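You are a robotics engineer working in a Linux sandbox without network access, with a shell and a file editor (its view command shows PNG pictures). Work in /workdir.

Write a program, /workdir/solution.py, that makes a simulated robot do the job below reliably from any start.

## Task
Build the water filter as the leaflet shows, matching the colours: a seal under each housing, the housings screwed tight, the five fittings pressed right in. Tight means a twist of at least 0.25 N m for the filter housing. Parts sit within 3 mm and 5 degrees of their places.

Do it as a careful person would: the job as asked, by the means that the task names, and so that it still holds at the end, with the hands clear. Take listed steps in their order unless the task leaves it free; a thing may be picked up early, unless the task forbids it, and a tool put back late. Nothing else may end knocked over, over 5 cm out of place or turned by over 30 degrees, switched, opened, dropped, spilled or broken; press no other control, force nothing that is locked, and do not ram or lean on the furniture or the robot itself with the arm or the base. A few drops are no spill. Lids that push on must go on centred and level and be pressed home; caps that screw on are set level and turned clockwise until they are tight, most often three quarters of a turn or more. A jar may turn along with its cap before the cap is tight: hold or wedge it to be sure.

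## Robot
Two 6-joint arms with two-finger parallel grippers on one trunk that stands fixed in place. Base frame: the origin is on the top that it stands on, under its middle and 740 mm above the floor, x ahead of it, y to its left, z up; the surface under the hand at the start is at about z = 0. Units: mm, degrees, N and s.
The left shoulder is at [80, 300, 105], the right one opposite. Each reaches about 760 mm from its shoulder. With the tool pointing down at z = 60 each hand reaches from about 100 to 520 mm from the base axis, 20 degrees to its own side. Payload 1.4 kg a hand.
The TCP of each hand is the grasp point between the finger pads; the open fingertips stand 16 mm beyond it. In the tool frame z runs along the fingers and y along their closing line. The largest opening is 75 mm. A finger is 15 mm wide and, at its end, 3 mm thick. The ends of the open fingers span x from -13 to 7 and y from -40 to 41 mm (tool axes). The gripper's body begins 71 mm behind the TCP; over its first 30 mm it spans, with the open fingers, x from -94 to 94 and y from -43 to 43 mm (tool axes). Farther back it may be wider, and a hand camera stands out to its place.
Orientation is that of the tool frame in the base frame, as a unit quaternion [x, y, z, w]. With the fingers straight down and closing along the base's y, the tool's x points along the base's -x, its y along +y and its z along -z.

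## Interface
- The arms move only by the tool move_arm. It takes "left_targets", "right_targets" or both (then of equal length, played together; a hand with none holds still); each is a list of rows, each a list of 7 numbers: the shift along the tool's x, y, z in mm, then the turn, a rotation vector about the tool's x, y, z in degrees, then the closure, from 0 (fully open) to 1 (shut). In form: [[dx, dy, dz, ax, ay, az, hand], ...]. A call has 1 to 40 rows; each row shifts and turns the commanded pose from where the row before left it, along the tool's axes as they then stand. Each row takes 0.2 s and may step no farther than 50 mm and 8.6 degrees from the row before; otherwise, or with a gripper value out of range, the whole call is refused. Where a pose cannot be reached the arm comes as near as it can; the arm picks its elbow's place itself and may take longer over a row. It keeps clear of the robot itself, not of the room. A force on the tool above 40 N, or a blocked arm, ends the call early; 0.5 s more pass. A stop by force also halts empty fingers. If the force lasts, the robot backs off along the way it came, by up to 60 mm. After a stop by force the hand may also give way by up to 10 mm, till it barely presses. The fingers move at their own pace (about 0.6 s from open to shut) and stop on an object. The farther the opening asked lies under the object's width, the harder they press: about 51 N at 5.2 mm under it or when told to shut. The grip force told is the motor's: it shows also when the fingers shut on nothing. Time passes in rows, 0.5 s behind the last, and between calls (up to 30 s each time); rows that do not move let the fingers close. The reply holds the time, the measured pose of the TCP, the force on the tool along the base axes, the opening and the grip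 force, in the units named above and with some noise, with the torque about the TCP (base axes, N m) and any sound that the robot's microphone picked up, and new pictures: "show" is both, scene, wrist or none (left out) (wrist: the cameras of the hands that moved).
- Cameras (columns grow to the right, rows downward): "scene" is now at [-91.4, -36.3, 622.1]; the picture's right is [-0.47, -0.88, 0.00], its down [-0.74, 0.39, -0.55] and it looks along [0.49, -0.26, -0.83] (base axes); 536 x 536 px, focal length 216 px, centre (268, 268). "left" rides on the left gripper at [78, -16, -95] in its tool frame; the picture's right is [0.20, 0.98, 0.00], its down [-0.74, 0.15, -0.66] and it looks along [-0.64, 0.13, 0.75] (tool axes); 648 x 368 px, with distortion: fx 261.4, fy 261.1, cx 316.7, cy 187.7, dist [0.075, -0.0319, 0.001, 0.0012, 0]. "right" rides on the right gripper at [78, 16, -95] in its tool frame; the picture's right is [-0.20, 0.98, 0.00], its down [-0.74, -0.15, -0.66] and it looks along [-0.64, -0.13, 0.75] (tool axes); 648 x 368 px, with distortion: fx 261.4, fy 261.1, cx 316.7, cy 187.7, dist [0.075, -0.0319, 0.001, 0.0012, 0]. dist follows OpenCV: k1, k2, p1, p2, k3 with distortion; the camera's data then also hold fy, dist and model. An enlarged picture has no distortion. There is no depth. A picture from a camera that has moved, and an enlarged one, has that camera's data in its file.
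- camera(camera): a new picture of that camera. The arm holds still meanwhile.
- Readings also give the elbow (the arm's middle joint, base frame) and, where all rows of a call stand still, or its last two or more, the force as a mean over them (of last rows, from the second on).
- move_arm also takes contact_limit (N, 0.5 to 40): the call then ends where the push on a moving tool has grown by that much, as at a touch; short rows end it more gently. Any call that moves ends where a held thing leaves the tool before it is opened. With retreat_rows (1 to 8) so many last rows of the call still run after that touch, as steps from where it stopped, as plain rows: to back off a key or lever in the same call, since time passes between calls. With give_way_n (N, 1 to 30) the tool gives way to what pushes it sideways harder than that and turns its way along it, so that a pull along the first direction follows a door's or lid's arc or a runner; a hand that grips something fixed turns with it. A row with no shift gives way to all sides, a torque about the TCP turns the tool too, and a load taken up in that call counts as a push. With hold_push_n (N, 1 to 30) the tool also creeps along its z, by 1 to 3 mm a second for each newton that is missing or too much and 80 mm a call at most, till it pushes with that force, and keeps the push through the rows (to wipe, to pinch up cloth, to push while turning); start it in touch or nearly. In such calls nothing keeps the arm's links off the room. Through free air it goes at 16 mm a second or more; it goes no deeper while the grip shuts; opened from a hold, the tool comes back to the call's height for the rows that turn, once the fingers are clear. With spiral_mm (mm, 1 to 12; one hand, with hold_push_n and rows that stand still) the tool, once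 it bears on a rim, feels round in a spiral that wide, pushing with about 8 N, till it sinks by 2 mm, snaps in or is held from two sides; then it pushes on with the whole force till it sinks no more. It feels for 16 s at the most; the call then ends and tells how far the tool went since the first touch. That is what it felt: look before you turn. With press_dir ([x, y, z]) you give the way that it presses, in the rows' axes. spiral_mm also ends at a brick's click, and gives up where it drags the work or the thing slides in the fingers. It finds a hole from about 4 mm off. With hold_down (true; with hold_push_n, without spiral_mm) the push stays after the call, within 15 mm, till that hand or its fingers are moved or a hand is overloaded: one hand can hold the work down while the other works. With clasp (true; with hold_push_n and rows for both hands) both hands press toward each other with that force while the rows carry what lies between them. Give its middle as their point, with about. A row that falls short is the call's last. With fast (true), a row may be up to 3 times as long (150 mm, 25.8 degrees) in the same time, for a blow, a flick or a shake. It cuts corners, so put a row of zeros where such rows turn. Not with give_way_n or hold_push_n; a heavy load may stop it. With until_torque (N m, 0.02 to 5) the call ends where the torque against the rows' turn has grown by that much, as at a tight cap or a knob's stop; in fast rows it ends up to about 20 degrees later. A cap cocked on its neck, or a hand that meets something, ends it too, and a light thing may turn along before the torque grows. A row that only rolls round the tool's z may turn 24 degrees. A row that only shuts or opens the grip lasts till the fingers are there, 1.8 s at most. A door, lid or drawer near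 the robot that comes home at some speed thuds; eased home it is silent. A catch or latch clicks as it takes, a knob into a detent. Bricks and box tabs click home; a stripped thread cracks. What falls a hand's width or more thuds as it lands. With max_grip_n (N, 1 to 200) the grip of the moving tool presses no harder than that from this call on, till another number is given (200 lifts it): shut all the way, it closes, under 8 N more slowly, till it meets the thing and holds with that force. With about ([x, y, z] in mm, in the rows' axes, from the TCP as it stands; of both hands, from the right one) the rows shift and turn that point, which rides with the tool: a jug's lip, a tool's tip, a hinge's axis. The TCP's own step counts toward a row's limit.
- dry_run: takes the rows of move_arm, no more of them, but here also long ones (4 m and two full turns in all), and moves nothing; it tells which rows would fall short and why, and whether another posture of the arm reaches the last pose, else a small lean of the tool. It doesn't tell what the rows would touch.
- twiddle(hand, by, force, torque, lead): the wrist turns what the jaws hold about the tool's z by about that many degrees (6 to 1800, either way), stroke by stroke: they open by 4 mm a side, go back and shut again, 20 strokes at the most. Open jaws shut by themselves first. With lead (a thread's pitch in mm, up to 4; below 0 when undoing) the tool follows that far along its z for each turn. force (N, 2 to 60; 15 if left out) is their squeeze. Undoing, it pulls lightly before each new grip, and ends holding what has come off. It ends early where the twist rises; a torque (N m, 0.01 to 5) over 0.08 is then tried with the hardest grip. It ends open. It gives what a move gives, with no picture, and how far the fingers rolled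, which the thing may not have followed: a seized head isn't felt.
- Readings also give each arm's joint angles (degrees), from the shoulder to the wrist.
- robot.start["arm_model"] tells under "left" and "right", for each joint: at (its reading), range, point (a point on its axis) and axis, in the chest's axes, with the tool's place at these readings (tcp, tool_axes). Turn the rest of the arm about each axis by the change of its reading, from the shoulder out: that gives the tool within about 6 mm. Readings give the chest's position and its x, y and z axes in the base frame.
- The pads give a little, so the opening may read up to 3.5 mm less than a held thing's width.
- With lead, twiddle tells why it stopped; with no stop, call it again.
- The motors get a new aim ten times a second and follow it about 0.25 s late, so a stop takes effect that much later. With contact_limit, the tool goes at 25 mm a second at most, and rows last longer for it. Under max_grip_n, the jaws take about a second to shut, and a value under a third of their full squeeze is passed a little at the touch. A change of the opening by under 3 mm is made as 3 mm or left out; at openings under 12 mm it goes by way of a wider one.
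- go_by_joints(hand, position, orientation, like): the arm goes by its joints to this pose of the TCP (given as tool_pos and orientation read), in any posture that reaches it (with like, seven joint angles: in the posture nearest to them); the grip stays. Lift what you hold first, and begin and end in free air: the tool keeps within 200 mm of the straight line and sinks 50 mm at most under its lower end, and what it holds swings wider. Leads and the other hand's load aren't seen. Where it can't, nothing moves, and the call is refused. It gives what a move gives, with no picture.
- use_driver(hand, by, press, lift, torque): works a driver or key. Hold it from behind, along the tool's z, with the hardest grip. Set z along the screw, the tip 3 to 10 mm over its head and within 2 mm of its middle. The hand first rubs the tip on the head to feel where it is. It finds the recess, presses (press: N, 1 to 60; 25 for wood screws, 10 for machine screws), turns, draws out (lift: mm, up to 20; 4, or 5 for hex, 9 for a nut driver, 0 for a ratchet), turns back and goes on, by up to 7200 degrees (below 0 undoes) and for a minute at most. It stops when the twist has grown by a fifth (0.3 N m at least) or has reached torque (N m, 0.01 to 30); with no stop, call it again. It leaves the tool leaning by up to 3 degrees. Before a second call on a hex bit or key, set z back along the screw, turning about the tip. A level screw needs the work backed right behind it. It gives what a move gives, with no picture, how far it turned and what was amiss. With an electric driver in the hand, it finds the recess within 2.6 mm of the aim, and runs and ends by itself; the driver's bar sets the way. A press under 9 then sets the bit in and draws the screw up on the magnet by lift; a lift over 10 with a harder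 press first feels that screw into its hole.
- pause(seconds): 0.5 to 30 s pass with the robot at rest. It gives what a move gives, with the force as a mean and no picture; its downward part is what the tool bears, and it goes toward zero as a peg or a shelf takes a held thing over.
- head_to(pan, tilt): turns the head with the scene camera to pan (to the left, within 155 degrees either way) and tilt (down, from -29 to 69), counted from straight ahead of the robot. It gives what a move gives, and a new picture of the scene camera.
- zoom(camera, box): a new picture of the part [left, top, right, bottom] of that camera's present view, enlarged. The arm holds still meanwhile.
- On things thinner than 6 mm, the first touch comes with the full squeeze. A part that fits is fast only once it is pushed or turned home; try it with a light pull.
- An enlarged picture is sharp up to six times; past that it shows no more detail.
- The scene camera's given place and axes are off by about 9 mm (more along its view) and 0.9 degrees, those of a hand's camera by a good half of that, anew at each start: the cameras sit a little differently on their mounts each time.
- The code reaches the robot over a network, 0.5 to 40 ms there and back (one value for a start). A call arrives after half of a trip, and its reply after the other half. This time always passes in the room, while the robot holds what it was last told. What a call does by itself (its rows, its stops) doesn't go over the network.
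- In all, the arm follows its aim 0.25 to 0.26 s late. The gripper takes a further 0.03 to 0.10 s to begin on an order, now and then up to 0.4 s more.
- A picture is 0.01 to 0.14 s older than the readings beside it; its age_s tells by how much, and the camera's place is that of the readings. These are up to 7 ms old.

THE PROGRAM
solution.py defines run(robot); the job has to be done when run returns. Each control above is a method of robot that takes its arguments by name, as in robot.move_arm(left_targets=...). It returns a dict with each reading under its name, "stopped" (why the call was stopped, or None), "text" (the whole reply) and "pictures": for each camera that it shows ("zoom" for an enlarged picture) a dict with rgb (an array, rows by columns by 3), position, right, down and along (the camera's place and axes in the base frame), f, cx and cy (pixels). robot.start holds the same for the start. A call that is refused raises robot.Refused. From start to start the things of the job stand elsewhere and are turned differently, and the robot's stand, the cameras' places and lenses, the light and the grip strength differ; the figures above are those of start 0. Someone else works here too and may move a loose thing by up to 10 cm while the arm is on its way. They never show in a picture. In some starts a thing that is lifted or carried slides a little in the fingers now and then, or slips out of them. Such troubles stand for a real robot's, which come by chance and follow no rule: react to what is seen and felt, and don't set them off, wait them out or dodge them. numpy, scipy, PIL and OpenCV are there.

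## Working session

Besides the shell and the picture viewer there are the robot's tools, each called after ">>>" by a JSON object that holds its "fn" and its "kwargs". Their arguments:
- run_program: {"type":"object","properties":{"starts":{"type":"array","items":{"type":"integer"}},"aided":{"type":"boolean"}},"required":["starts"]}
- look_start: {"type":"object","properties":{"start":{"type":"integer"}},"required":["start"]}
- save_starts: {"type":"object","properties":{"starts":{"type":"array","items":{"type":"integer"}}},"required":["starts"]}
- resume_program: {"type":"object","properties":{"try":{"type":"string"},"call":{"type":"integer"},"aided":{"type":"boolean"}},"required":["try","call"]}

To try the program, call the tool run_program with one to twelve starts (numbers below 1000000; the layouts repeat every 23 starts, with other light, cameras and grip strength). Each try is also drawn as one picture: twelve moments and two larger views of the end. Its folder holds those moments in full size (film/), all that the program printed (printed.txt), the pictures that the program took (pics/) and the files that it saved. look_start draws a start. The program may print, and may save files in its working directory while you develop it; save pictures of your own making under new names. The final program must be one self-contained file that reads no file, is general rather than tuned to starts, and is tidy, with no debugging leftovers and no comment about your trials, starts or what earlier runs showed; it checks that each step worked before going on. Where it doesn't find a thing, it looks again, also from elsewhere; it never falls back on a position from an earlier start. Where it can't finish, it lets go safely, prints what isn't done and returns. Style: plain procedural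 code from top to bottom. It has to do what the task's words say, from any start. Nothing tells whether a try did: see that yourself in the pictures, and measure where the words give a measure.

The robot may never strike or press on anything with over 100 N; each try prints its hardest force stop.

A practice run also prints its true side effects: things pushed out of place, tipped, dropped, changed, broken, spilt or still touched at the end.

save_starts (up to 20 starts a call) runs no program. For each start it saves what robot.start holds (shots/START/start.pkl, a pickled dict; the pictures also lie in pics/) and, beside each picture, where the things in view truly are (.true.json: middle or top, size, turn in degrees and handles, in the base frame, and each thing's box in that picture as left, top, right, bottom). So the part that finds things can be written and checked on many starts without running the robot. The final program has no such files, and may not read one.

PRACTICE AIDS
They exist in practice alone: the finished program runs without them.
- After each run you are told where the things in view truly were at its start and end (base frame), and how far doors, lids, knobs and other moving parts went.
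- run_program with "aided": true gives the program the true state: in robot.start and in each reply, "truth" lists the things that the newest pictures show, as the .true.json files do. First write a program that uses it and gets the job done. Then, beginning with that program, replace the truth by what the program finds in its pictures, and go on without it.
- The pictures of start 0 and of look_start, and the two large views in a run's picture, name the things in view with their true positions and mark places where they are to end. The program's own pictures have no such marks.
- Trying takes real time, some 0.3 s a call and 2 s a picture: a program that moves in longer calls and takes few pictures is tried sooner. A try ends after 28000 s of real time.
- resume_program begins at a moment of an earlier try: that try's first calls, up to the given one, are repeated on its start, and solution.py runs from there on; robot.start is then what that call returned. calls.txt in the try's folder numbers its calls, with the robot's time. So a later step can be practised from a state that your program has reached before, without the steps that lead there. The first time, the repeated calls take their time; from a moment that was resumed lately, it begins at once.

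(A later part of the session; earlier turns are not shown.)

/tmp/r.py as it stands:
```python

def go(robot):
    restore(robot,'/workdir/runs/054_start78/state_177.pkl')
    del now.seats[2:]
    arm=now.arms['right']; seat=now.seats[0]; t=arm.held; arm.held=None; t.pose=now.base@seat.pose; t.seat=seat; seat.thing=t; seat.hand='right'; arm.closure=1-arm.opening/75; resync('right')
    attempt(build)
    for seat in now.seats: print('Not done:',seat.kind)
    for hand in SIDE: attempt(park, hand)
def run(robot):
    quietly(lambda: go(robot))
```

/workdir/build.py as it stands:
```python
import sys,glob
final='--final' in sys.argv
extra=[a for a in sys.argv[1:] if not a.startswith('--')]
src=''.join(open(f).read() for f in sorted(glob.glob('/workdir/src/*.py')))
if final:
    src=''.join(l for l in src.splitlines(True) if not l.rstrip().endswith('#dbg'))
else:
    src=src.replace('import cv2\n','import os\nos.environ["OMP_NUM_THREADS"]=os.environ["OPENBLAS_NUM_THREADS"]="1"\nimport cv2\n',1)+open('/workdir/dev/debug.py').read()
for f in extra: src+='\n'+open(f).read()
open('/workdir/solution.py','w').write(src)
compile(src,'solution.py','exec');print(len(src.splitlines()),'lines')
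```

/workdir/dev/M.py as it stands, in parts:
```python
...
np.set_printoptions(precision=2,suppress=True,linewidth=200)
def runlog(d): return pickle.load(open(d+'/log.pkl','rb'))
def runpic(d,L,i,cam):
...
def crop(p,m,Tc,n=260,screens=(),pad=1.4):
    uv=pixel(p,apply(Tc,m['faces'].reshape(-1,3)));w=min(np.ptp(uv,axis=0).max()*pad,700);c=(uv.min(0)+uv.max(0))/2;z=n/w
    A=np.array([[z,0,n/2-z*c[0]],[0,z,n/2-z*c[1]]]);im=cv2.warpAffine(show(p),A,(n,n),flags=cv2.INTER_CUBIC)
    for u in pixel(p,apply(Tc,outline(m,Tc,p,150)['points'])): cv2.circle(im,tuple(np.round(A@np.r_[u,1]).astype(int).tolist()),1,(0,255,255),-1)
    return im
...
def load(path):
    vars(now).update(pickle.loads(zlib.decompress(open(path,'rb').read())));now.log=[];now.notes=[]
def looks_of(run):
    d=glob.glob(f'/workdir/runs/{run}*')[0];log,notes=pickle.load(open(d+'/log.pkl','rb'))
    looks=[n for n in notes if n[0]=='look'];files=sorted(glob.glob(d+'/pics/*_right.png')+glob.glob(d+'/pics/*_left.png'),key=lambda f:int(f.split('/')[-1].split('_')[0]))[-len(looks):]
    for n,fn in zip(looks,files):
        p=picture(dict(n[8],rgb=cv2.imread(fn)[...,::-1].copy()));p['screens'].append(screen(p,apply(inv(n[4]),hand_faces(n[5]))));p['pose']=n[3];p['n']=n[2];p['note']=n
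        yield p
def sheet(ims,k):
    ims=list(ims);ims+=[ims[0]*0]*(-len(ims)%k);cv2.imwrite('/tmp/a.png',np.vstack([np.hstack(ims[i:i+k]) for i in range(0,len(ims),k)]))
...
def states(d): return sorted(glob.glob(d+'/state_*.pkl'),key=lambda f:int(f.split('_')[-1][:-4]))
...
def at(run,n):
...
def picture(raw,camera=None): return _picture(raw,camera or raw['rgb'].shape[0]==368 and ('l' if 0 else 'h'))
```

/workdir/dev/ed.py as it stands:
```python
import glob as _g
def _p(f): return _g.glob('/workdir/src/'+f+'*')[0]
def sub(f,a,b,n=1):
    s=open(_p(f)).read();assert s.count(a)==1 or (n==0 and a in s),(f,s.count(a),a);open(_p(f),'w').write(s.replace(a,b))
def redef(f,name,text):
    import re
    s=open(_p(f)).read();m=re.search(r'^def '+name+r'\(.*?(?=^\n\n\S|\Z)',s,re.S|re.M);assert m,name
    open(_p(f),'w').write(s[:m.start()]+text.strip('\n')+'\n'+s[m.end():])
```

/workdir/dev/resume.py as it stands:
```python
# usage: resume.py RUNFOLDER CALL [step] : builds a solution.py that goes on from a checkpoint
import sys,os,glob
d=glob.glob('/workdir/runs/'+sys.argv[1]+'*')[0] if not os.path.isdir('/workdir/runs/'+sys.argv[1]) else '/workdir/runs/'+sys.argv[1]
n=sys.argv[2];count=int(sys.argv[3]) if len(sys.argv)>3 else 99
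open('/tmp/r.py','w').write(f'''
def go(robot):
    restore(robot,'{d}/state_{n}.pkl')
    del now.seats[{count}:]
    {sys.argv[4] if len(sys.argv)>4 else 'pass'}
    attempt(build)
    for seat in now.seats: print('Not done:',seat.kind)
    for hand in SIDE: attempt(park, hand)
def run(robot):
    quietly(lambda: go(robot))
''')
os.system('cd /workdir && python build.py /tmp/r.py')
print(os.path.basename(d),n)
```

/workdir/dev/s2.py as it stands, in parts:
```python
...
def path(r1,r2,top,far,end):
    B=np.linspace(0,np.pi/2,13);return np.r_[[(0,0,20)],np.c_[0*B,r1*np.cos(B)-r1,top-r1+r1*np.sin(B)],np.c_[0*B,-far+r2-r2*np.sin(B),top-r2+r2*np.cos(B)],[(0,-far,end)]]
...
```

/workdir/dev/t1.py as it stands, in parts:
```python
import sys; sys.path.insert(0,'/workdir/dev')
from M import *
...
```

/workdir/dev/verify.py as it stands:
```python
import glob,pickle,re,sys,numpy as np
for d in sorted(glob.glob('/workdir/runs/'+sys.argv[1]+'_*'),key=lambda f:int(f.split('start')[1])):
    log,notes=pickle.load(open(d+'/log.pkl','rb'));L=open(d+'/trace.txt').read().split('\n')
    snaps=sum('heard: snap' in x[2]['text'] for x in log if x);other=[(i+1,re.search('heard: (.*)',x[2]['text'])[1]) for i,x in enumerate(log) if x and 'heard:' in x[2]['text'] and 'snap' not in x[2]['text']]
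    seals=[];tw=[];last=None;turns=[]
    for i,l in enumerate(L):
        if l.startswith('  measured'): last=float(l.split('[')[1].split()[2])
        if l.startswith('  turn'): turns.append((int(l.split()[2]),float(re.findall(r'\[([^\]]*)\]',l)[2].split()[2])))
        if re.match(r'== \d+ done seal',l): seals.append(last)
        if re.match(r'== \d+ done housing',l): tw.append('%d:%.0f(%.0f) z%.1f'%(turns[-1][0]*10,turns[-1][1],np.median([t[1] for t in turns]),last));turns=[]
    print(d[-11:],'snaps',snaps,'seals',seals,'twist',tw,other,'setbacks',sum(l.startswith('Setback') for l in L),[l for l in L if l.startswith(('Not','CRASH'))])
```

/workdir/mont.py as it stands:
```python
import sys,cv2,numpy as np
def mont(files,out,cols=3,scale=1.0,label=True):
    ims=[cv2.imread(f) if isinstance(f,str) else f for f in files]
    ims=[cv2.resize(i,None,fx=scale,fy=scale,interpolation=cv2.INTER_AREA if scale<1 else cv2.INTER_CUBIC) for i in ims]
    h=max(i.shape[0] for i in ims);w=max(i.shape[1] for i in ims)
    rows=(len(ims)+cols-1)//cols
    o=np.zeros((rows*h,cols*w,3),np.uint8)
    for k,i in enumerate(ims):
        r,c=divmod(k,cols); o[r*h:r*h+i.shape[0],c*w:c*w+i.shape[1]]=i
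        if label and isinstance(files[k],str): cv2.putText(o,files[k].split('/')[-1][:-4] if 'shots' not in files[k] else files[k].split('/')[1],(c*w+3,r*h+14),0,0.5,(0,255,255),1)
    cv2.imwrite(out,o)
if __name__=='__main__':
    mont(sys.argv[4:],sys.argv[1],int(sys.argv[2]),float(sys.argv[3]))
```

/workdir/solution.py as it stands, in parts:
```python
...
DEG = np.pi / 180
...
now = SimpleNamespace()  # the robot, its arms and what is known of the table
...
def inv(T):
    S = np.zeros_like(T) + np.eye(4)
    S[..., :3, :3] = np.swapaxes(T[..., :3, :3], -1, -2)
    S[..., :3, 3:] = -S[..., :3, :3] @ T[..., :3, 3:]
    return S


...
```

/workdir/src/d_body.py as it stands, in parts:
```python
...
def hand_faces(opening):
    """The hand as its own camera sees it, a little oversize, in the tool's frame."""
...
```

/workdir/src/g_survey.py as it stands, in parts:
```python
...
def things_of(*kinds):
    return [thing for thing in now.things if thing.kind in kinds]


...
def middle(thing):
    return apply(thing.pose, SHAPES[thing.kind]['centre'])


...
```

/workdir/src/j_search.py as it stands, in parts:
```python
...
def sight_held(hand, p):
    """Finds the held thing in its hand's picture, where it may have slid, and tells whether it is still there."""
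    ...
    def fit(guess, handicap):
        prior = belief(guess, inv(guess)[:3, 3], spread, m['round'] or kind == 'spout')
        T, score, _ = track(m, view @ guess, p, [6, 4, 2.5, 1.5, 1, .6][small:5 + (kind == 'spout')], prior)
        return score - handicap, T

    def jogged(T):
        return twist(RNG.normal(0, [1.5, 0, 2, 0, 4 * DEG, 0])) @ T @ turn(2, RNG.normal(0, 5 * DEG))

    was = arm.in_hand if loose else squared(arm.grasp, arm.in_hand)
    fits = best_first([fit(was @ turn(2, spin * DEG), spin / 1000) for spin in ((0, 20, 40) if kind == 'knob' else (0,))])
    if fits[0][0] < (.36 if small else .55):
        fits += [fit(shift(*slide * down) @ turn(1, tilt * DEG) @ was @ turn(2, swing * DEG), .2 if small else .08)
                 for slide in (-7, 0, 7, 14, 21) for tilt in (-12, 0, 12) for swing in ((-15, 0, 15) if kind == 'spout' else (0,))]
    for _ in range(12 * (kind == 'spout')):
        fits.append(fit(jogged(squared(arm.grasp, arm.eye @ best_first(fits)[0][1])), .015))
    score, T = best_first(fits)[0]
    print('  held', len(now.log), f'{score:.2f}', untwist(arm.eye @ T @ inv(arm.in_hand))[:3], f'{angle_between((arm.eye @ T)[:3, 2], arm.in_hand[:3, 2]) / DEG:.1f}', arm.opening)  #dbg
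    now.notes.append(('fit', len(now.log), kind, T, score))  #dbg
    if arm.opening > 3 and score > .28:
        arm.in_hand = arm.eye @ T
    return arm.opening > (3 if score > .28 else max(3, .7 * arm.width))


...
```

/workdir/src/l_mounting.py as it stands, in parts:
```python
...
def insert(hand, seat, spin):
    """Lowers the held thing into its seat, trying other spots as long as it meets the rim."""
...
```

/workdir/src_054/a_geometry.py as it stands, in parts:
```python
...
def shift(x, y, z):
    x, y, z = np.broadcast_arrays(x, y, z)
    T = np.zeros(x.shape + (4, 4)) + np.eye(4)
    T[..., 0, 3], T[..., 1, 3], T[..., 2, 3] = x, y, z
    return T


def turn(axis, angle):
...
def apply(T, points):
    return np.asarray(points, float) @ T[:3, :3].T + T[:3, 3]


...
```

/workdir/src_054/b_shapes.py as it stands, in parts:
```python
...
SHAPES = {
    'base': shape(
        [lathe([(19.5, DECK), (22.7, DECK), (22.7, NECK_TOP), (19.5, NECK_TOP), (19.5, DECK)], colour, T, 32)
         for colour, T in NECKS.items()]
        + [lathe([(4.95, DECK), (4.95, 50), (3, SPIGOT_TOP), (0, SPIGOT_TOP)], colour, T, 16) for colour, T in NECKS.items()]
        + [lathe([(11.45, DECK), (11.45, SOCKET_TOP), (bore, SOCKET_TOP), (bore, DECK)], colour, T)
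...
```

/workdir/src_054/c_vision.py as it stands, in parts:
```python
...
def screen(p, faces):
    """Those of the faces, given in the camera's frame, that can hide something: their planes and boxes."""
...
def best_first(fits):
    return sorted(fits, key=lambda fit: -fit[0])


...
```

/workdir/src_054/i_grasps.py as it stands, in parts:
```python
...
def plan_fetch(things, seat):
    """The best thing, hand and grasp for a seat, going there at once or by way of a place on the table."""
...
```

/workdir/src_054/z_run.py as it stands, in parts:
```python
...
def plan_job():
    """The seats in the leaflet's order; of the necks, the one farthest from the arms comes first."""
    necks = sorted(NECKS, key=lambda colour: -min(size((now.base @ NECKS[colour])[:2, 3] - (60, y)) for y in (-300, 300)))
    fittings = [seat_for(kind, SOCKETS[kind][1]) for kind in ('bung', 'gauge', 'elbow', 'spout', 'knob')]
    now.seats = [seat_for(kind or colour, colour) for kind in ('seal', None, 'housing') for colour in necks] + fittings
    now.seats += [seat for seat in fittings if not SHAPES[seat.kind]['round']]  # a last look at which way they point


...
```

```bash
cd /workdir && python - <<'E'
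exec(open('/workdir/dev/ed.py').read())
sub('j', """    for _ in range(12 * (kind == 'spout')):
""", """    if not loose and arm.opening > 3 and best_first(fits)[0][0] < .28:  # it may have swung right round between the pads
        fits += [fit(shift(0, 0, 5) @ turn(1, angle * DEG) @ shift(*-apply(was, (0, 0, along)) * [1, 0, 1]) @ was, .2)
                 for angle in range(0, 360, 15) for along in np.linspace(.08, .92, 5) * m['dots'][:, 2].max()]
    for _ in range(12 * (kind == 'spout')):
""")
E
cat > dev/t2.py <<'E'
import sys; sys.path.insert(0,'/workdir/dev')
from M import *
ims=[]
for a in sys.argv[1:]:
    run,ns=a.split(':'); ns=[int(n) for n in ns.split(',')]
    d=glob.glob(f'/workdir/runs/{run}*')[0];log,notes=pickle.load(open(d+'/log.pkl','rb'))
    looks=[n for n in notes if n[0]=='look'];files=sorted(glob.glob(d+'/pics/*_right.png')+glob.glob(d+'/pics/*_left.png'),key=lambda f:int(f.split('/')[-1].split('_')[0]))[-len(looks):]
    for note,fn in zip(looks,files):
        if note[2] not in ns: continue
        at(run,note[2]); hand=note[1]; arm=now.arms[hand]
        p=picture(dict(note[8],rgb=cv2.imread(fn)[...,::-1].copy()),hand);p['screens'].append(screen(p,apply(inv(note[4]),hand_faces(note[5]))));p['pose']=note[3]
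        if not arm.held or arm.held.kind!=note[6]: arm.grasp=SimpleNamespace(tool=inv(note[7]),odd=False)
        arm.held=SimpleNamespace(kind=note[6]); arm.in_hand=note[7]; arm.eye=note[4]; arm.opening=note[5]
        t=time.time(); ok=sight_held(hand,p); sc,T=now.notes[-1][4],now.notes[-1][3]
        print(run,note[2],note[6],ok,f'{time.time()-t:.1f}s width {arm.width:.1f}')
        im=crop(p,SHAPES[note[6]],T,260,pad=1.8); cv2.putText(im,f'{run[-2:]}:{note[2]} {sc:.2f} {note[5]}',(3,14),0,.45,(0,0,255),1); ims.append(im)
sheet(ims,6)
E
python dev/t2.py 054_start84:208,243 045_start35:211,647,878 045_start36:861,963 045_start39:747 045_start41:700,955 045_start43:859 045_start44:645,768 048_start47:721 048_start48:1485 048_start49:610,749 048_start55:539 048_start57:706 049_start24:438 049_start43:188 049_start51:134 053_start60:823 053_start67:891 | grep -v "^  held"
```

```text
054_start84 208 housing True 2.0s width 54.4
054_start84 243 housing True 2.3s width 54.4
045_start35 211 housing True 1.6s width 55.4
045_start35 647 bung True 0.9s width 19.8
045_start35 878 knob True 1.2s width 28.8
045_start36 861 elbow False 1.1s width 33.0
045_start36 963 knob True 1.2s width 8.4
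045_start39 747 elbow True 1.0s width 32.7
045_start41 700 elbow False 1.0s width 32.8
045_start41 955 knob True 1.1s width 8.2
045_start43 859 bung True 0.9s width 54.6
045_start44 645 elbow False 1.0s width 32.9
045_start44 768 knob True 0.0s width 28.7
048_start47 721 gauge False 1.5s width 54.2
048_start48 1485 knob True 1.3s width 8.4
048_start49 610 bung False 1.0s width 55.1
048_start49 749 elbow False 1.2s width 32.6
048_start55 539 housing True 2.0s width 54.6
048_start57 706 elbow False 1.3s width 33.0
049_start24 438 knob True 1.6s width 8.2
049_start43 188 elbow False 1.1s width 32.8
049_start51 134 elbow False 1.1s width 32.4
053_start60 823 bung False 1.0s width 54.7
053_start67 891 knob True 0.0s width 8.2
```

View /tmp/a.png

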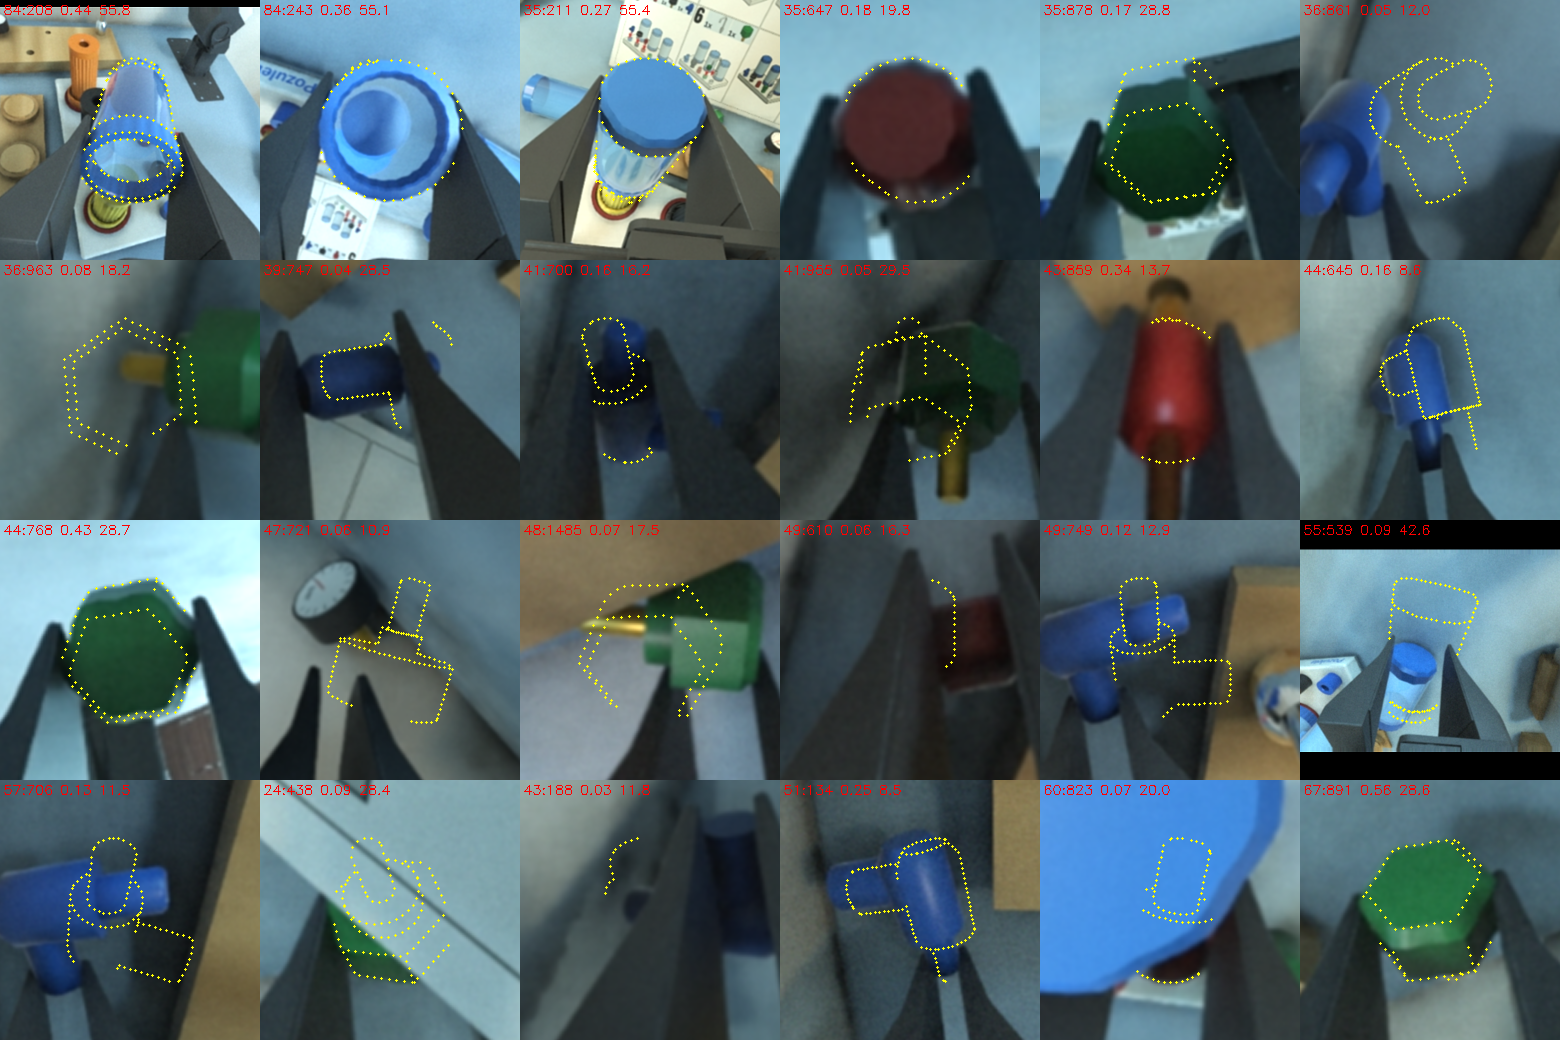

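```bash
cd /workdir && sed -n 205,209p runs/054_start84/calls.txt; python dev/resume.py 054_start84 206 1 "resync('left')"
```

```text
205 426.0 s move_arm
206 426.1 s camera
207 433.3 s move_arm
208 433.4 s camera
209 436.4 s move_arm
2540 lines
054_start84 206
```

>>> {"fn": "resume_program", "kwargs": {"try": "054_start84", "call": 207}}

```text
start 84: the program ran to its end; ended at 728 s after 144 calls; force stops 0; side effects: wf housing1 is still touched; picture: runs/058_start84/film.png
truly, at the start (base frame, mm): filter base middle [293.0, -115.0, 27.0], turned -90.0 degrees; seal ring middle [428.0, -34.0, 19.0], turned 87.0 degrees; sediment cartridge middle [165.0, 54.0, 48.0], turned -97.0 degrees; seal ring middle [423.0, -120.0, 19.0], turned 87.0 degrees; carbon cartridge middle [105.0, -11.0, 48.0], turned -17.0 degrees; seal ring middle [417.0, -207.0, 19.0], turned 87.0 degrees; resin cartridge middle [122.0, -114.0, 48.0], turned -163.0 degrees; filter housing middle [261.0, 174.0, 28.0], turned 69.0 degrees; filter housing middle [373.0, 93.0, 28.0], turned -178.0 degrees; filter housing middle [489.0, 183.0, 28.0], turned -109.0 degrees; inlet elbow middle [176.0, -297.0, 8.0], turned -154.0 degrees; pressure gauge middle [441.0, -373.0, 27.0], turned 10.0 degrees; drain bung middle [185.0, -122.0, 11.0], turned -10.0 degrees; tap knob middle [502.0, -257.0, 15.0], turned -71.0 degrees; swan spout middle [231.0, -377.0, 75.0], turned -89.0 degrees; pilot nozzle middle [398.0, 300.0, 38.0], turned 90.0 degrees
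truly, at the end (base frame, mm): filter base middle [293.0, -115.0, 27.0], turned -90.0 degrees; seal ring middle [323.0, -115.0, 33.0], turned 75.0 degrees; sediment cartridge middle [323.0, -28.0, 78.0], turned 104.0 degrees; seal ring middle [322.0, -202.0, 33.0], turned 37.0 degrees; carbon cartridge middle [322.0, -115.0, 78.0], turned -38.0 degrees; seal ring middle [322.0, -28.0, 32.0], turned 82.0 degrees; resin cartridge middle [322.0, -202.0, 78.0], turned 175.0 degrees; filter housing middle [261.0, 174.0, 28.0], turned 69.0 degrees; filter housing middle [77.0, -2.0, 28.0], turned 7.0 degrees; filter housing middle [323.0, -28.0, 88.0], turned -27.0 degrees; inlet elbow middle [176.0, -297.0, 8.0], turned -154.0 degrees; pressure gauge middle [441.0, -373.0, 27.0], turned 10.0 degrees; drain bung middle [185.0, -122.0, 11.0], turned -10.0 degrees; tap knob middle [502.0, -257.0, 15.0], turned -71.0 degrees; swan spout middle [231.0, -377.0, 75.0], turned -89.0 degrees
the housing has slid in the fingers
the housing has to be brought in anew
 calls 350 cpu 26
```

```bash
cd /workdir && cut -c1-170 runs/058_start84/trace.txt | head -24; ls runs/058_start84/film; python - <<'E'
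from PIL import Image
im=Image.open('runs/058_start84/film.png'); print(im.size); im.thumbnail((1500,1500)); im.save('/tmp/a.png')
E
```

```text
SEAT 207 housing 0.8 165
== 207 held housing cpu 3 t 434
  held 209 0.43 [-7.   0.9 35.5] 107.0 55.8
  off 209 base 0.63 [-0.4 -1.6  0.5] [  5.4  13.6 148.8] [-21.3 -50.1] [ 3.7  0.2 -1.3]
Setback: the housing has slid in the fingers
   at 209 ['insert']
  held 210 0.67 [-0.9  0.2  1. ] 1.1 55.8
Setback: the housing has to be brought in anew
   at 211 ['complete', 'mount', 'bring']
  held 212 0.67 [-0.1  0.2  0.1] 0.1 55.8
  LAY 213 10.4 [157.   16.1  76.3] [-0.  -0.9 -0.5]
  held 215 0.68 [-0.1 -0.4  0.1] 0.3 55.8
  seen 219 housing 0.38 0.62 [82.9  1.6 29.9] [-73.   31.1 -19.5] [0. 1. 0.] 1.5
  seen 221 housing 0.72 0.92 [83.7 -4.2 23.9] [-72.2  25.3 -25.5] [-0.  1.  0.] -4.5
  ends 221 0.28 mouth [83.7 -4.2 28.4]
PLAN 222 housing 1.5 left [540.6 235.5  28.4]   [ 0.9  0.  -0.5] [-77.9   0.   45. ] [  0   0 -58]
  seen 224 housing 0.68 0.81 [540.1 236.5  24.5] [-0.5  1.1 -3.9] [-0.5 -0.9 -0. ] -3.9
  ends 224 0.05 bottom [540.1 236.5  28.4]
  at 226 [-0.9 -1.3  0. ] [-0.3  0.6  1.6]
  grip 227 54.7 56 [-0.2 -0.8  2.1] [-0.2 -1.3  2.1]
  held 229 0.53 [0.2 0.1 0.2] 1.4 54.7
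SEAT 229 housing 0.6 285
== 229 held housing cpu 20 t 490
  held 231 0.51 [-0.2 -0.1 -0.3] 0.2 54.7
00_0s.png
01_38s.png
02_73s.png
03_111s.png
04_145s.png
05_189s.png
06_247s.png
07_307s.png
08_382s.png
09_465s.png
10_616s.png
11_728s.png
(1280, 1000)
```

View /tmp/a.png

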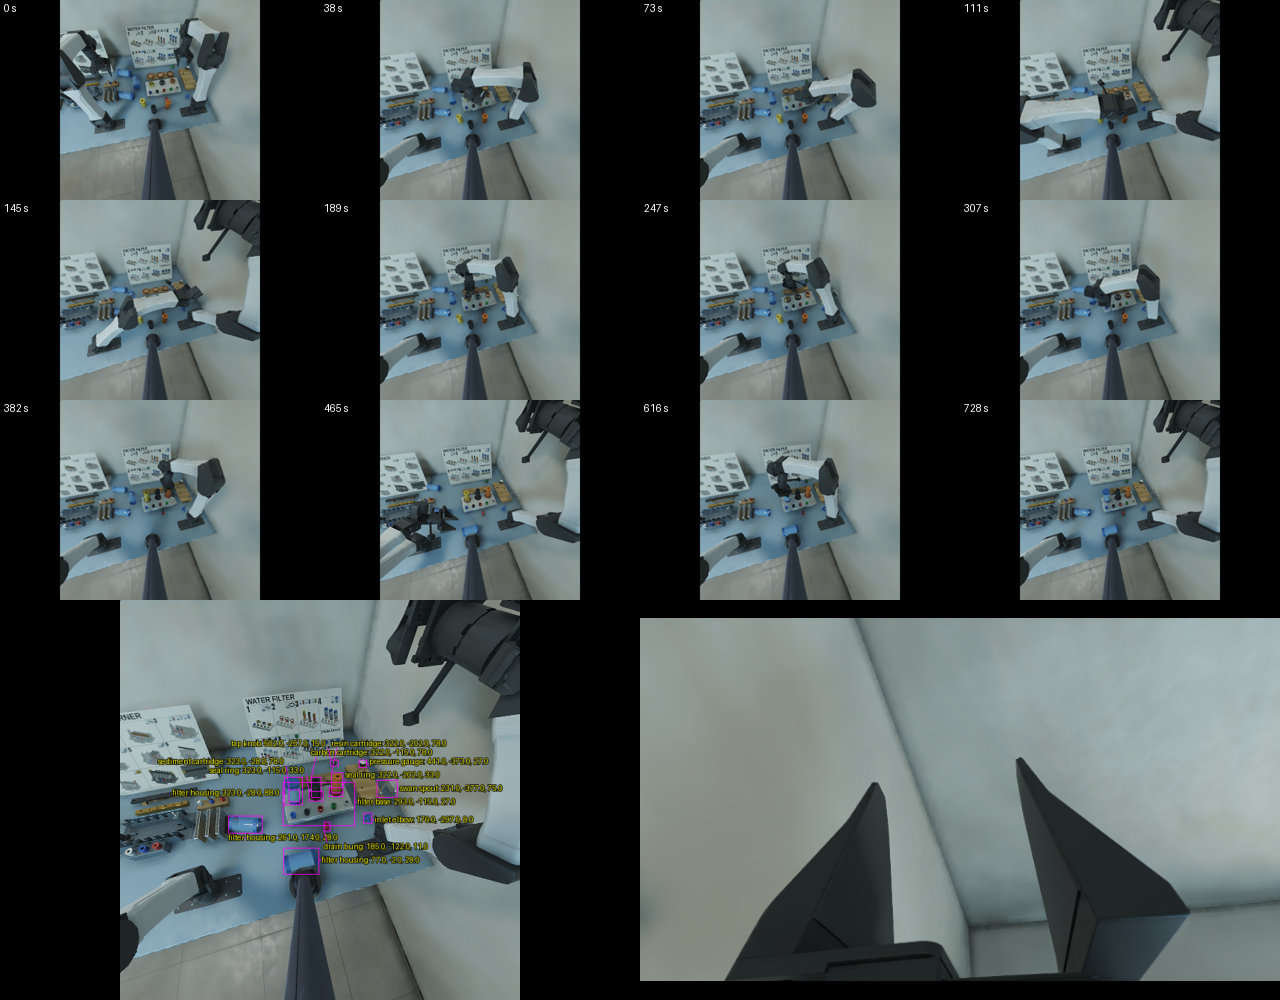

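```bash
cd /workdir && cat > dev/t3.py <<'E'
import sys; sys.path.insert(0,'/workdir/dev')
from M import *
d='runs/058_start84'; load(states(d)[-1]); plan_job(); now.seats=now.seats[7:]
for t in things_of('housing'):
    if not t.seat:
        if middle(t)[0]<120: t.pose=shift(*(np.array([77,-2,28.4])-middle(t)))@t.pose
        plan=plan_fetch([t],now.seats[0]); print(middle(t), plan and (plan.cost,plan.hand,plan.grasp.odd,plan.place is not None))
E
python dev/t3.py; python dev/verify.py 054 | cut -c1-220
```

```text
[77.  -2.  28.4] (np.float64(27.90853386403042), 'right', True, True)
[269.34 170.89  27.8 ] (np.float64(11.473995178474894), 'left', False, True)
054_start72 snaps 5 seals [0.9, 1.1, 0.7] twist ['1090:59(9) z2.9', '1110:52(8) z3.8', '1100:112(9) z3.1'] [] setbacks 4 []
054_start73 snaps 5 seals [1.1, 1.1, 1.4] twist ['1090:92(9) z4.5', '1090:64(9) z4.8', '1100:57(9) z4.4'] [] setbacks 5 []
054_start74 snaps 5 seals [1.3, 1.6, 1.8] twist ['1090:55(8) z4.2', '1090:51(8) z4.2', '1090:47(8) z3.4'] [] setbacks 3 []
054_start75 snaps 5 seals [2.3, 1.7, 1.3] twist ['1090:62(9) z5.2', '1090:51(7) z5.0', '1090:54(8) z3.9'] [] setbacks 1 []
054_start76 snaps 5 seals [1.4, 1.1, 0.9] twist ['1090:74(8) z5.0', '1090:69(8) z4.3', '1090:57(9) z4.5'] [] setbacks 1 []
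054_start77 snaps 5 seals [1.5, 1.7, 2.1] twist ['1090:66(8) z5.1', '1090:58(8) z4.3', '1080:48(8) z4.4'] [] setbacks 0 []
054_start78 snaps 0 seals [1.8, -0.9] twist [] [(84, 'thud')] setbacks 44 ['Not done: the seal at the orange seat', 'Not done: the yellow at the yellow seat', 'Not done: the black at the black seat', 'Not done: the orang
054_start80 snaps 5 seals [1.1, 1.6, 1.0] twist ['1100:119(9) z6.3', '1100:80(8) z4.3', '1090:51(8) z5.1'] [] setbacks 1 []
054_start81 snaps 5 seals [0.6, 0.9, 0.4] twist ['1090:87(9) z4.7', '1090:75(8) z4.5', '1110:100(9) z2.6'] [] setbacks 4 []
054_start82 snaps 5 seals [0.5, 0.7, 0.6] twist ['1090:54(8) z4.1', '1100:61(9) z3.9', '1090:101(8) z2.9'] [] setbacks 2 []
054_start83 snaps 5 seals [1.4, 1.5, 1.4] twist ['1090:72(8) z4.4', '1090:56(7) z4.4', '1120:119(9) z3.4'] [] setbacks 4 []
054_start84 snaps 5 seals [1.4, 1.6, 1.5] twist ['1090:51(7) z4.4', '1090:50(9) z4.6', '1110:99(10) z3.8'] [] setbacks 10 []
```

```bash
cd /workdir && sed -n 60,204p src/b_shapes.py; grep -l "spout has slipped\|no spout is" runs/0[3-5]*/trace.txt; cat dev/x_fit.py
```

```text
    for face in range(len(faces)):
        for k in range(4):
            a, b = corners[face, k].tobytes(), corners[face, (k + 1) % 4].tobytes()
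            if a != b and (b, a) in waiting:
                shared.append((face, k, waiting.pop((b, a))))
            else:
                waiting[a, b] = face
    one, k, other = np.array(shared).T
    return dict(faces=faces, normal=normal, area=size(area), colour=colour, rough=.3, enough=.5, one=one, other=other,
                start=faces[one, k], end=faces[one, (k + 1) % 4],
                crease=((normal[one] * normal[other]).sum(1) < .65) & (colour[one] != CHROME) | (colour[one] != colour[other]))


def can(radius, z0, z1, T=np.eye(4)):
    """A cylinder as an obstacle: its pose and half sizes."""
    return T @ shift(0, 0, (z0 + z1) / 2), np.array([radius, (z1 - z0) / 2])


def box(low, high):
    return shift(*np.add(low, high) / 2), np.subtract(high, low) / 2


def stem(radius):
    return [(0, 0), (radius - .8, 0), (radius, .8), (radius, 15)]


def across(width, heights, depths, spins=(0,), aside=0, spare=15, leans=(*range(-120, 121, 10), -45, 45), cost=0):
    """Grips across a thing's axis, which lies that deep beyond the TCP: tool pose, width, opening and cost."""
    return [(turn(2, spin * DEG) @ shift(0, aside, height) @ turn(1, (180 + lean) * DEG) @ shift(0, 0, -depth),
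             width, min(width + spare, 75), cost + .06 * depth)
            for spin in spins for height in heights for depth in depths for lean in leans]


def lying(m, angles):
    """The poses in which a shape touches the table, for pairs of tilt and spin in degrees."""
    tilt, spin = np.radians(angles).reshape(-1, 2).T
    poses = turn(1, tilt) @ turn(2, spin)
    return raised(poses, -(poses[:, 2, :3] @ m['corners'].T).min(1))


def shape(pieces, solids, keys, anchor, least, grain, rests, grips=(), is_round=True):
    """A kind of thing. Its z axis points up when it is mounted, from its lowest point.

    It is sought as a patch of a key colour, of at least that area, round its anchor, in steps of grain.
    rests are the ways it can lie, as (tilt, spin) in degrees; it is laid down in one of the first two.
    Where it leans on something, it is sought in the poses of leans.
    """
    m = mesh(*pieces)
    points = np.concatenate([m['start'] + k / 6 * (m['end'] - m['start']) for k in range(7)])
    m.update(solids=solids, keys=[COLOURS.index(key) for key in keys.split()], anchor=np.array(anchor, float),
             least=least, grain=grain, grips=grips, round=is_round, centre=np.array([0, 0, points[:, 2].max() / 2]),
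             reach=size(np.ptp(points, axis=0)) / 2, dots=points[np.unique(points // 12, axis=0, return_index=True)[1]],
             fine=points[np.unique(points // (1.7 if points.max() < 50 else 4), axis=0, return_index=True)[1]],
             corners=np.unique(m['start'].round(2), axis=0))
    leans = ([(tilt, 0) for tilt in range(20, 180, 23)] if is_round else
             [(tilt + more, spin + twisted) for tilt, spin in rests for more, twisted in ((-25, 0), (25, 0), (0, -45), (0, 45))])
    m.update(rests=lying(m, rests), leans=lying(m, leans))
    return m


def cartridge(colour):
    profile = [(5.6, 0), (18.1, 0), (18.1, 8), (17.6, 8.1), (17.6, 86.9), (18.1, 87), (18.1, 95), (5.6, 95), (5.6, 0)]
    return shape([lathe(profile, colour, sides=32)], [can(18, 0, 95)], colour, (0, 0, 60), 600, 5, [(0, 0), (90, 0)],
                 across(36, (50,), (0,), spare=20) + across(36, (66, 82), (0,), spare=20, cost=.3))


NECKS = {colour: shift(87 * (k - 1), 30.5, 0) for k, colour in enumerate(['yellow', 'black', 'orange'])}
SOCKETS = {name: (shift(54 * (k - 2), -45.45, 0), colour, bore) for k, (name, colour, bore) in enumerate(
    [('elbow', 'blue', 5.05), ('gauge', 'black', 4.65), ('bung', 'red', 6.), ('knob', 'green', 3.75), ('spout', 'grey', 6.9)])}
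DECK, NECK_TOP, SPIGOT_TOP, SOCKET_TOP, RACK_TOP = 30., 44.8, 53., 47.8, 23.
RACK_HOLES = [(-84.3, -30.2, 7.), (-30, 25, 4.), (15, -30, 4.7), (50, 25, 6.3), (95, -30, 5.3)]
NOZZLE = shift(0, 0, 31) @ turn(0, 90 * DEG)
BEND = np.linspace(0, np.pi / 2, 7)
SWAN = np.r_[[(0, 0, 40.5)], np.c_[0 * BEND, 26.2 * np.cos(BEND) - 26.2, 105.1 + 26.2 * np.sin(BEND)],
             np.c_[0 * BEND, -45.3 - 14.6 * np.sin(BEND), 116.7 + 14.6 * np.cos(BEND)], [(0, -59.9, 101.3)]]

SHAPES = {
    'base': shape(
        [lathe([(19.5, DECK), (22.7, DECK), (22.7, NECK_TOP), (19.5, NECK_TOP), (19.5, DECK)], colour, T, 32)
         for colour, T in NECKS.items()]
        + [lathe([(4.95, DECK), (4.95, 50), (3, SPIGOT_TOP), (0, SPIGOT_TOP)], colour, T, 16) for colour, T in NECKS.items()]
        + [lathe([(11.45, DECK), (11.45, SOCKET_TOP), (bore, SOCKET_TOP), (bore, DECK)], colour, T)
           for T, colour, bore in SOCKETS.values()],
        [box((-135, -68, 0), (135, 68, DECK))] + [can(22.7, 0, NECK_TOP, T) for T in NECKS.values()]
        + [can(5, 0, SPIGOT_TOP, T) for T in NECKS.values()] + [can(11.5, 0, SOCKET_TOP, T) for T, _, _ in SOCKETS.values()],
        'red', (0, -45.45, 42), 150, 3.5, [], is_round=False),
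    'rack': shape(
        [block((-112, -48, .3), (112, 48, RACK_TOP), 'wood')]
        + [lathe([(r + more, 0), (r * more, 0)], colour, shift(x, y, RACK_TOP), 16)
           for x, y, r in RACK_HOLES[1:] for more, colour in ((1, 'wood'), (0, 'hole'))],
        [box((-112, -48, 0), (112, 48, RACK_TOP))], 'wood', (0, 0, RACK_TOP), 7000, 11, [(0, 0)], is_round=False),
    'board': shape([block((-120, -32, 0), (120, 32, 5), 'wood')],
                   [box((-120, -33, 0), (120, 33, 5))] + [can(26, 0, 16, shift(x, 0, 0)) for x in (-87, 0, 87)],
                   'wood', (0, 0, 5), 3000, 11, [(0, 0)], is_round=False),
    'seal': shape(
        [lathe([(26.3 + 2.5 * np.sin(a), 2.5 - 2.6 * np.cos(a)) for a in np.arange(.5, 9) * np.pi / 4], 'red', sides=32)], [can(29, 0, 5)],
        'red', (0, 0, 5), 150, 2.2, [(0, 0)],
        [grip for lean in range(-30, 31, 10) for aside in (26, -26) for grip in across(
            4.7, (2 + abs(lean) / 8.5,), (16,), aside=aside, spare=13, leans=(lean,), cost=abs(lean) / 2.5 - 1)]),
    'yellow': cartridge('yellow'), 'black': cartridge('black'), 'orange': cartridge('orange'),
    'housing': shape(
        [lathe([(24.1, 14), (24.1, 0), (28.4, 0), (28.4, 14), (27.8, 14.1)], 'blue', sides=32),
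         lathe([(27.8, 14.1), (27.8, 92)], 'clear', sides=32),
         lathe([(27.8, 92), (27.8, 103), (24.7, 106), (0, 106)], 'blue', sides=32),
         lathe([(0, 92), (24.1, 92), (24.1, 14)], 'clear', sides=32)],
        [can(28.3, 0, 106)], 'blue', (0, 0, 99), 350, 6, [(0, 0), (90, 0), (180, 0)],
        across(56, (50, 70), (0,), spare=19) + across(56, (36, 90), (0,), spare=19, cost=.5)),
    'elbow': shape(
        [lathe(stem(4.75) + [(8.9, 15), (8.9, 36.6), (5.9, 41), (0, 41)], 'blue'),
         lathe([(6.3, 0), (6.3, 23.2), (5.4, 24.2), (0, 24.2)], 'blue', NOZZLE)],
        [can(4.75, 0, 15), can(9, 15, 41), can(6.3, 0, 24.2, NOZZLE)], 'blue', (0, 0, 29), 120, 2.5, [(90, 0), (90, 180)],
        across(33, (31,), (6, 10, 12.5), (0,), -7.6) + across(33, (31,), (6, 10, 12.5), (180,), 7.6)
        + across(18, (28,), (2, 8), (90, 270)), False),
    'gauge': shape(
        [lathe(stem(4.25) + [(6, 15), (6, 21)], 'brass'), lathe([(6, 21), (17, 21), (17, 37), (15.3, 37)], 'black', sides=32),
         lathe([(15.3, 37), (0, 37)], 'dial', sides=32)],
        [can(5, 0, 21), can(17, 21, 37)], 'black white', (0, 0, 27), 100, 2.5, [(0, 0), (90, 0), (58, 0), (180, 0)],
        across(34, (29, 32), (3, 8, 11))),
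    'bung': shape(
        [lathe(stem(5.45) + [(10, 15), (10, 29.5), (7.5, 32), (0, 32)], 'red')],
        [can(5.5, 0, 15), can(10.3, 15, 32)], 'red', (0, 0, 22), 100, 2.5, [(90, 0), (0, 0), (180, 0)],
        across(20.5, (22, 25), (6, 10, 12.5)) + across(20.5, (27,), (10, 12), cost=.5)),
    'knob': shape(
        [lathe(stem(3.3), 'brass'), lathe([(3.3, 15), (8.9, 15), (8.9, 21), (0, 21)], 'green'),
         lathe([(0, 21), (15, 21), (15, 34.3), (12.1, 38), (0, 38)], 'green', sides=6)],
        [can(3.3, 0, 15), can(9, 15, 21), can(15, 21, 38)], 'green', (0, 0, 29), 150, 3,
        [(90, 30), (60, 0), (90, 0), (60, 30), (180, 0)],
        across(28, (28,), (3, 7, 11))),
    'spout': shape(
        [lathe(stem(6.5) + [(10, 15), (10, 36), (6.3, 40.5), (0, 40.5)], 'chrome'), tube(SWAN, 4.7, 'chrome')],
        [can(6.5, 0, 15), can(10, 15, 40), can(5, 34, 115), box((-5, -65, 118), (5, -5, 136)), can(5, 101, 125, shift(0, -60, 0))],
        'chrome', (0, 0, 25), 500, 4, [(93, 0), (93, 180)],
        across(20, (29,), (8,), range(0, 360, 15), spare=22, leans=range(-90, 91, 10))
        + across(20, (27,), (11, 13), (0, 180), spare=22, leans=range(-80, 81, 10), cost=1)
        + [grip for height in (56, 72) for grip in across(9.4, (height,), (3,), range(0, 360, 15), 0, 26, range(-90, 91, 15), height / 6 - 9)]
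        + across(9.4, (56, 72, 88), (11.5,), (0, 180), 0, 20, (*range(-90, -49, 10), *range(50, 91, 10)), 3)
        + across(9.4, (85, 100), (3,), (90, 270), 0, 26, range(-90, 91, 10), 8), False),
}
SHAPES['base'].update(rests=np.eye(4)[None], enough=.18)
WHOLE_BASE = dict(SHAPES['base'], **mesh(slab((-135, -67.7, 5.5), (135, 68.4, DECK + .3), 4.2, 'grey'),
                                         (SHAPES['base']['faces'], SHAPES['base']['colour'])))
WHOLE_BASE['enough'] = .25
SHAPES['housing']['rough'] = .5
SHAPES['seal']['leans'] = SHAPES['seal']['leans'][:4]
SHAPES['spout']['centre'] = np.array([0, 0, 25.])
runs/036_start13/trace.txt
runs/038_start22/trace.txt
runs/040_start22/trace.txt
runs/046_start24/trace.txt
runs/046_start26/trace.txt
runs/046_start27/trace.txt


def plan_job():
    now.seats = [seat_for(kind, SOCKETS[kind][1]) for kind in ('bung', 'gauge', 'elbow', 'spout', 'knob')]
    for c in NECKS:
        now.things.append(SimpleNamespace(kind='housing', pose=now.base @ NECKS[c] @ shift(0, 0, 35), seat=True, doubtful=False, trouble={}))
    WANTED['housing'] = 6


def build():
    while now.seats:
        setbacks, first = 0, len(now.log)
        while not attempt(complete, now.seats[0]):
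            recover()
            setbacks += 1
            if setbacks > 4 or len(now.log) > first + 220:
                print('Not done', now.seats[0].kind)
                if holder():
                    return
                break
        seat = now.seats[0]
        now.seats, now.failures = now.seats[1:], []
        checkpoint('done ' + seat.kind)
```

```bash
cd /workdir && sed -n 1,137p src/c_vision.py
```

```text
# ---------------------------------------------------------------- pictures

def camera_pose(raw):
    pose = shift(*raw['position'])
    pose[:3, :3] = Rotation.from_matrix(np.c_[raw['right'], raw['down'], raw['along']]).as_matrix()
    return pose


def table_tint(p, tint, earlier):
    """The table's colour in a picture, sought near that of the camera's earlier pictures; each adds its own, from where the table is."""
    def commonest(start):
        mode = start
        for _ in range(3):
            like = (size(some[:, :2] - mode[:2]) < .1) & (some[:, 2] > 4.1)
            mode = (3 * np.median(some[like], 0) + start) / 4 if like.mean() > .06 else mode
        return mode

    some = tint[::4, ::4].reshape(-1, 3)
    x, y, _ = on_plane(p, np.mgrid[:tint.shape[0]:4, :tint.shape[1]:4].reshape(2, -1).T[:, ::-1], 0).T
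    there = some[(abs(x - 290) < 230) & (abs(y + 110) < 310) & (some[:, 2] > 4.1) & (some[:, 0] < -.05)]
    if len(there) > .05 * len(some):
        earlier.append(commonest(np.median(there[np.argsort(there[:, 0] - there[:, 1])[len(there) // 5:len(there) // 2]], 0)))
    return commonest(np.median(earlier or [(-.28, .11, 4.7)], 0)).astype('f')


def picture(raw, camera):
    """An undistorted picture with a colour label for each pixel; 'busy' marks edges and 'known' what has been accounted for."""
    rgb, f, centre = raw['rgb'], raw['f'], np.array([raw['cx'], raw['cy']]) - .5
    if 'dist' in raw:
        lens, ideal = (np.array([[f, 0, centre[0]], [0, fy, centre[1]], [0, 0, 1]]) for fy in (raw['fy'], f))
        maps = cv2.initUndistortRectifyMap(lens, np.array(raw['dist'], float), None, ideal, rgb.shape[1::-1], cv2.CV_32FC1)
        rgb = cv2.remap(rgb, *maps, cv2.INTER_CUBIC, borderMode=cv2.BORDER_REPLICATE)
    image = cv2.GaussianBlur(rgb.astype('f'), (0, 0), .7)
    p = dict(image=image, f=f, centre=centre, pose=camera_pose(raw), screens=[])
    log = np.log(cv2.GaussianBlur(image, (0, 0), .7) + 4)
    tint = np.dstack([log[..., 0] - log[..., 1], log[..., 2] - log[..., 1], log.max(2)])
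    u, v, light = cv2.split(tint - table_tint(p, tint, now.tints.setdefault(camera, [])))
    label, best = np.zeros(u.shape, np.uint8), np.full(u.shape, np.inf, 'f')
    for k, (u0, v0, dark, bright) in enumerate(TINTS.values()):
        miss = (u - u0) ** 2 + (v - v0) ** 2 + (light - np.clip(light, dark, bright)) ** 2
        label[miss < best] = k
        best = np.minimum(best, miss)
    steep = np.sqrt((cv2.Sobel(image, -1, 1, 0) ** 2 + cv2.Sobel(image, -1, 0, 1) ** 2).sum(2)) / 8
    busy = cv2.GaussianBlur(np.clip((steep - 1.5 * np.median(steep)) / 3, 0, 1), (0, 0), 1)
    return dict(p, label=label, busy=busy, known=np.zeros_like(label), shadow=np.zeros_like(label))


def pixel(p, points):
    return points[..., :2] / np.maximum(points[..., 2:], 1) * p['f'] + p['centre']


def labels(p, uv, layer='label'):
    flat = uv.reshape(len(uv), -1, 2).astype('f')
    return cv2.remap(p[layer], flat, None, cv2.INTER_NEAREST).reshape(uv.shape[:-1])


def in_view(p, uv, border=4):
    return ((uv > border) & (uv < np.array(p['label'].shape[::-1]) - 1 - border)).all(-1)


def on_plane(p, uv, z):
    """Where the rays through the pixels uv come down to the height z."""
    ray = np.concatenate([(uv - p['centre']) / p['f'], np.ones(uv.shape[:-1] + (1,))], -1) @ p['pose'][:3, :3].T
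    return p['pose'][:3, 3] + ray * (z - p['pose'][2, 3]) / np.minimum(ray[..., 2:], -1e-3)


def screen(p, faces):
    """Those of the faces, given in the camera's frame, that can hide something: their planes and boxes."""
    normal = np.cross(faces[:, 2] - faces[:, 0], faces[:, 3] - faces[:, 1])
    level = (normal * faces[:, 0]).sum(1)
    front = (level < 0) & (faces[..., 2].max(1) > 1)
    faces, uv = faces[front], pixel(p, faces[front])
    sides = np.cross(faces, np.roll(faces, -1, 1))
    return np.concatenate([normal[front, None], sides], 1), level[front], uv.min(1), uv.max(1)


def hidden(p, points, screens):
    """Which points, given in the camera's frame, lie behind one of the screens."""
    behind, uv, nearer = np.zeros(len(points), bool), pixel(p, points), points - .4 * unit(points)
    for planes, level, low, high in screens:
        near = (low < uv.max(0, initial=0)).all(1) & (high > uv.min(0, initial=9999)).all(1)
        if near.any():
            reach = (planes[near].reshape(-1, 3) @ nearer.T).reshape(near.sum(), 5, -1)
            behind |= ((reach[:, 0] < level[near, None]) & (reach[:, 1:].max(1) <= 0)).any(0)
    return behind


def outline(m, T, p, count=220):
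    """Points on the visible edges of mesh m at pose T in the camera's frame, with their outward normals."""
    facing = ((inv(T)[:3, 3] - m['faces'][:, 0]) * m['normal']).sum(1) > 0
    one, other = facing[m['one']], facing[m['other']]
    edge = np.nonzero((one != other) | (one & m['crease']))[0]
    a, b = apply(T, m['start'][edge]), apply(T, m['end'][edge])
    along = pixel(p, b) - pixel(p, a)
    ends = np.r_[0, np.cumsum(size(along) * (a[:, 2] > 15) * (b[:, 2] > 15) * in_view(p, pixel(p, (a + b) / 2), -300))]
    step = np.clip(ends[-1] / count, 2.5, 9 if count > 100 else 99)
    marks = np.arange(step / 2, ends[-1], step)
    k = np.searchsorted(ends, marks) - 1
    edge, points = edge[k], a[k] + ((marks - ends[k]) / (ends[k + 1] - ends[k]))[:, None] * (b - a)[k]
    normal = unit(along[k])[:, ::-1] * [-1, 1] * np.where(one[edge], 1, -1)[:, None]
    own = ~hidden(p, points, [screen(p, apply(T, m['faces'][facing]))])
    seen = own & in_view(p, pixel(p, points)) & ~hidden(p, points, p['screens'] if count > 100 else [])
    edge = edge[seen]
    return dict(points=apply(inv(T), points[seen]), normal=normal[seen], rim=(one != other)[edge], step=step,
                colour=m['colour'][np.where(one, m['one'], m['other'])[edge]], share=seen.sum() / max(own.sum(), 1))


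def likeness(p, colour, uv):
    """How well the pixels uv suit the colours; chrome is told by the many edges of what it mirrors."""
    return labels(p, uv, 'busy') if colour.min() == CHROME else MATCH[colour, labels(p, uv)]


def find_edges(p, uv, c, reaches):
    """For each point of an outline: the offset to the likeliest edge across it, within about its reach, and how sure that is."""
    reach = np.quantile(reaches, .75)
    h, chrome = max(.5, reach / 14), c['colour'].min() == CHROME
    s = np.arange(-reach - 2 * h, reach + 2.1 * h, h)
    line = (uv[:, None] + c['normal'][:, None] * s[:, None]).astype('f')
    aside = (c['normal'][:, None, ::-1] * [1, -1]).astype('f')
    values = sum(cv2.remap(p['image'], line + k * aside, None, cv2.INTER_LINEAR, borderMode=cv2.BORDER_REPLICATE) for k in (-1, 0, 1))
    slope = size(values[:, 2:] - values[:, :-2]) / (6 * h)
    depth = c['normal'][:, None] * (4 if chrome else max(2, reach / 5))
    inside, outside = (likeness(p, c['colour'][:, None], line[:, 2:-2] + k * depth) for k in (-1, 1))
    if chrome:
        fit = (.3 + inside) * (1.3 - outside) / np.sqrt(np.maximum(slope[:, 1:-1], 12))
        inside = (.6 + .4 * inside) * (1 - .3 * outside)
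    else:
        fit = (.12 + .88 * inside) * (1 - .4 * outside * c['rim'][:, None])
    peak = (slope[:, 1:-1] >= slope[:, :-2]) & (slope[:, 1:-1] > slope[:, 2:])
    best = (np.sqrt(slope[:, 1:-1]) * peak * fit * np.exp(-(s[2:-2] / reaches[:, None]) ** 2)).argmax(1)
    row = np.arange(len(best))
    before, at, after = (slope[row, best + k] for k in range(3))
    offset = s[best + 2] + h * np.clip(.5 * (before - after) / np.minimum(before - 2 * at + after, -1e-6), -1, 1)
    return offset, np.clip((at - 1.2) / 4, 0, 1) * peak[row, best] * (.2 + .8 * inside[row, best])
```

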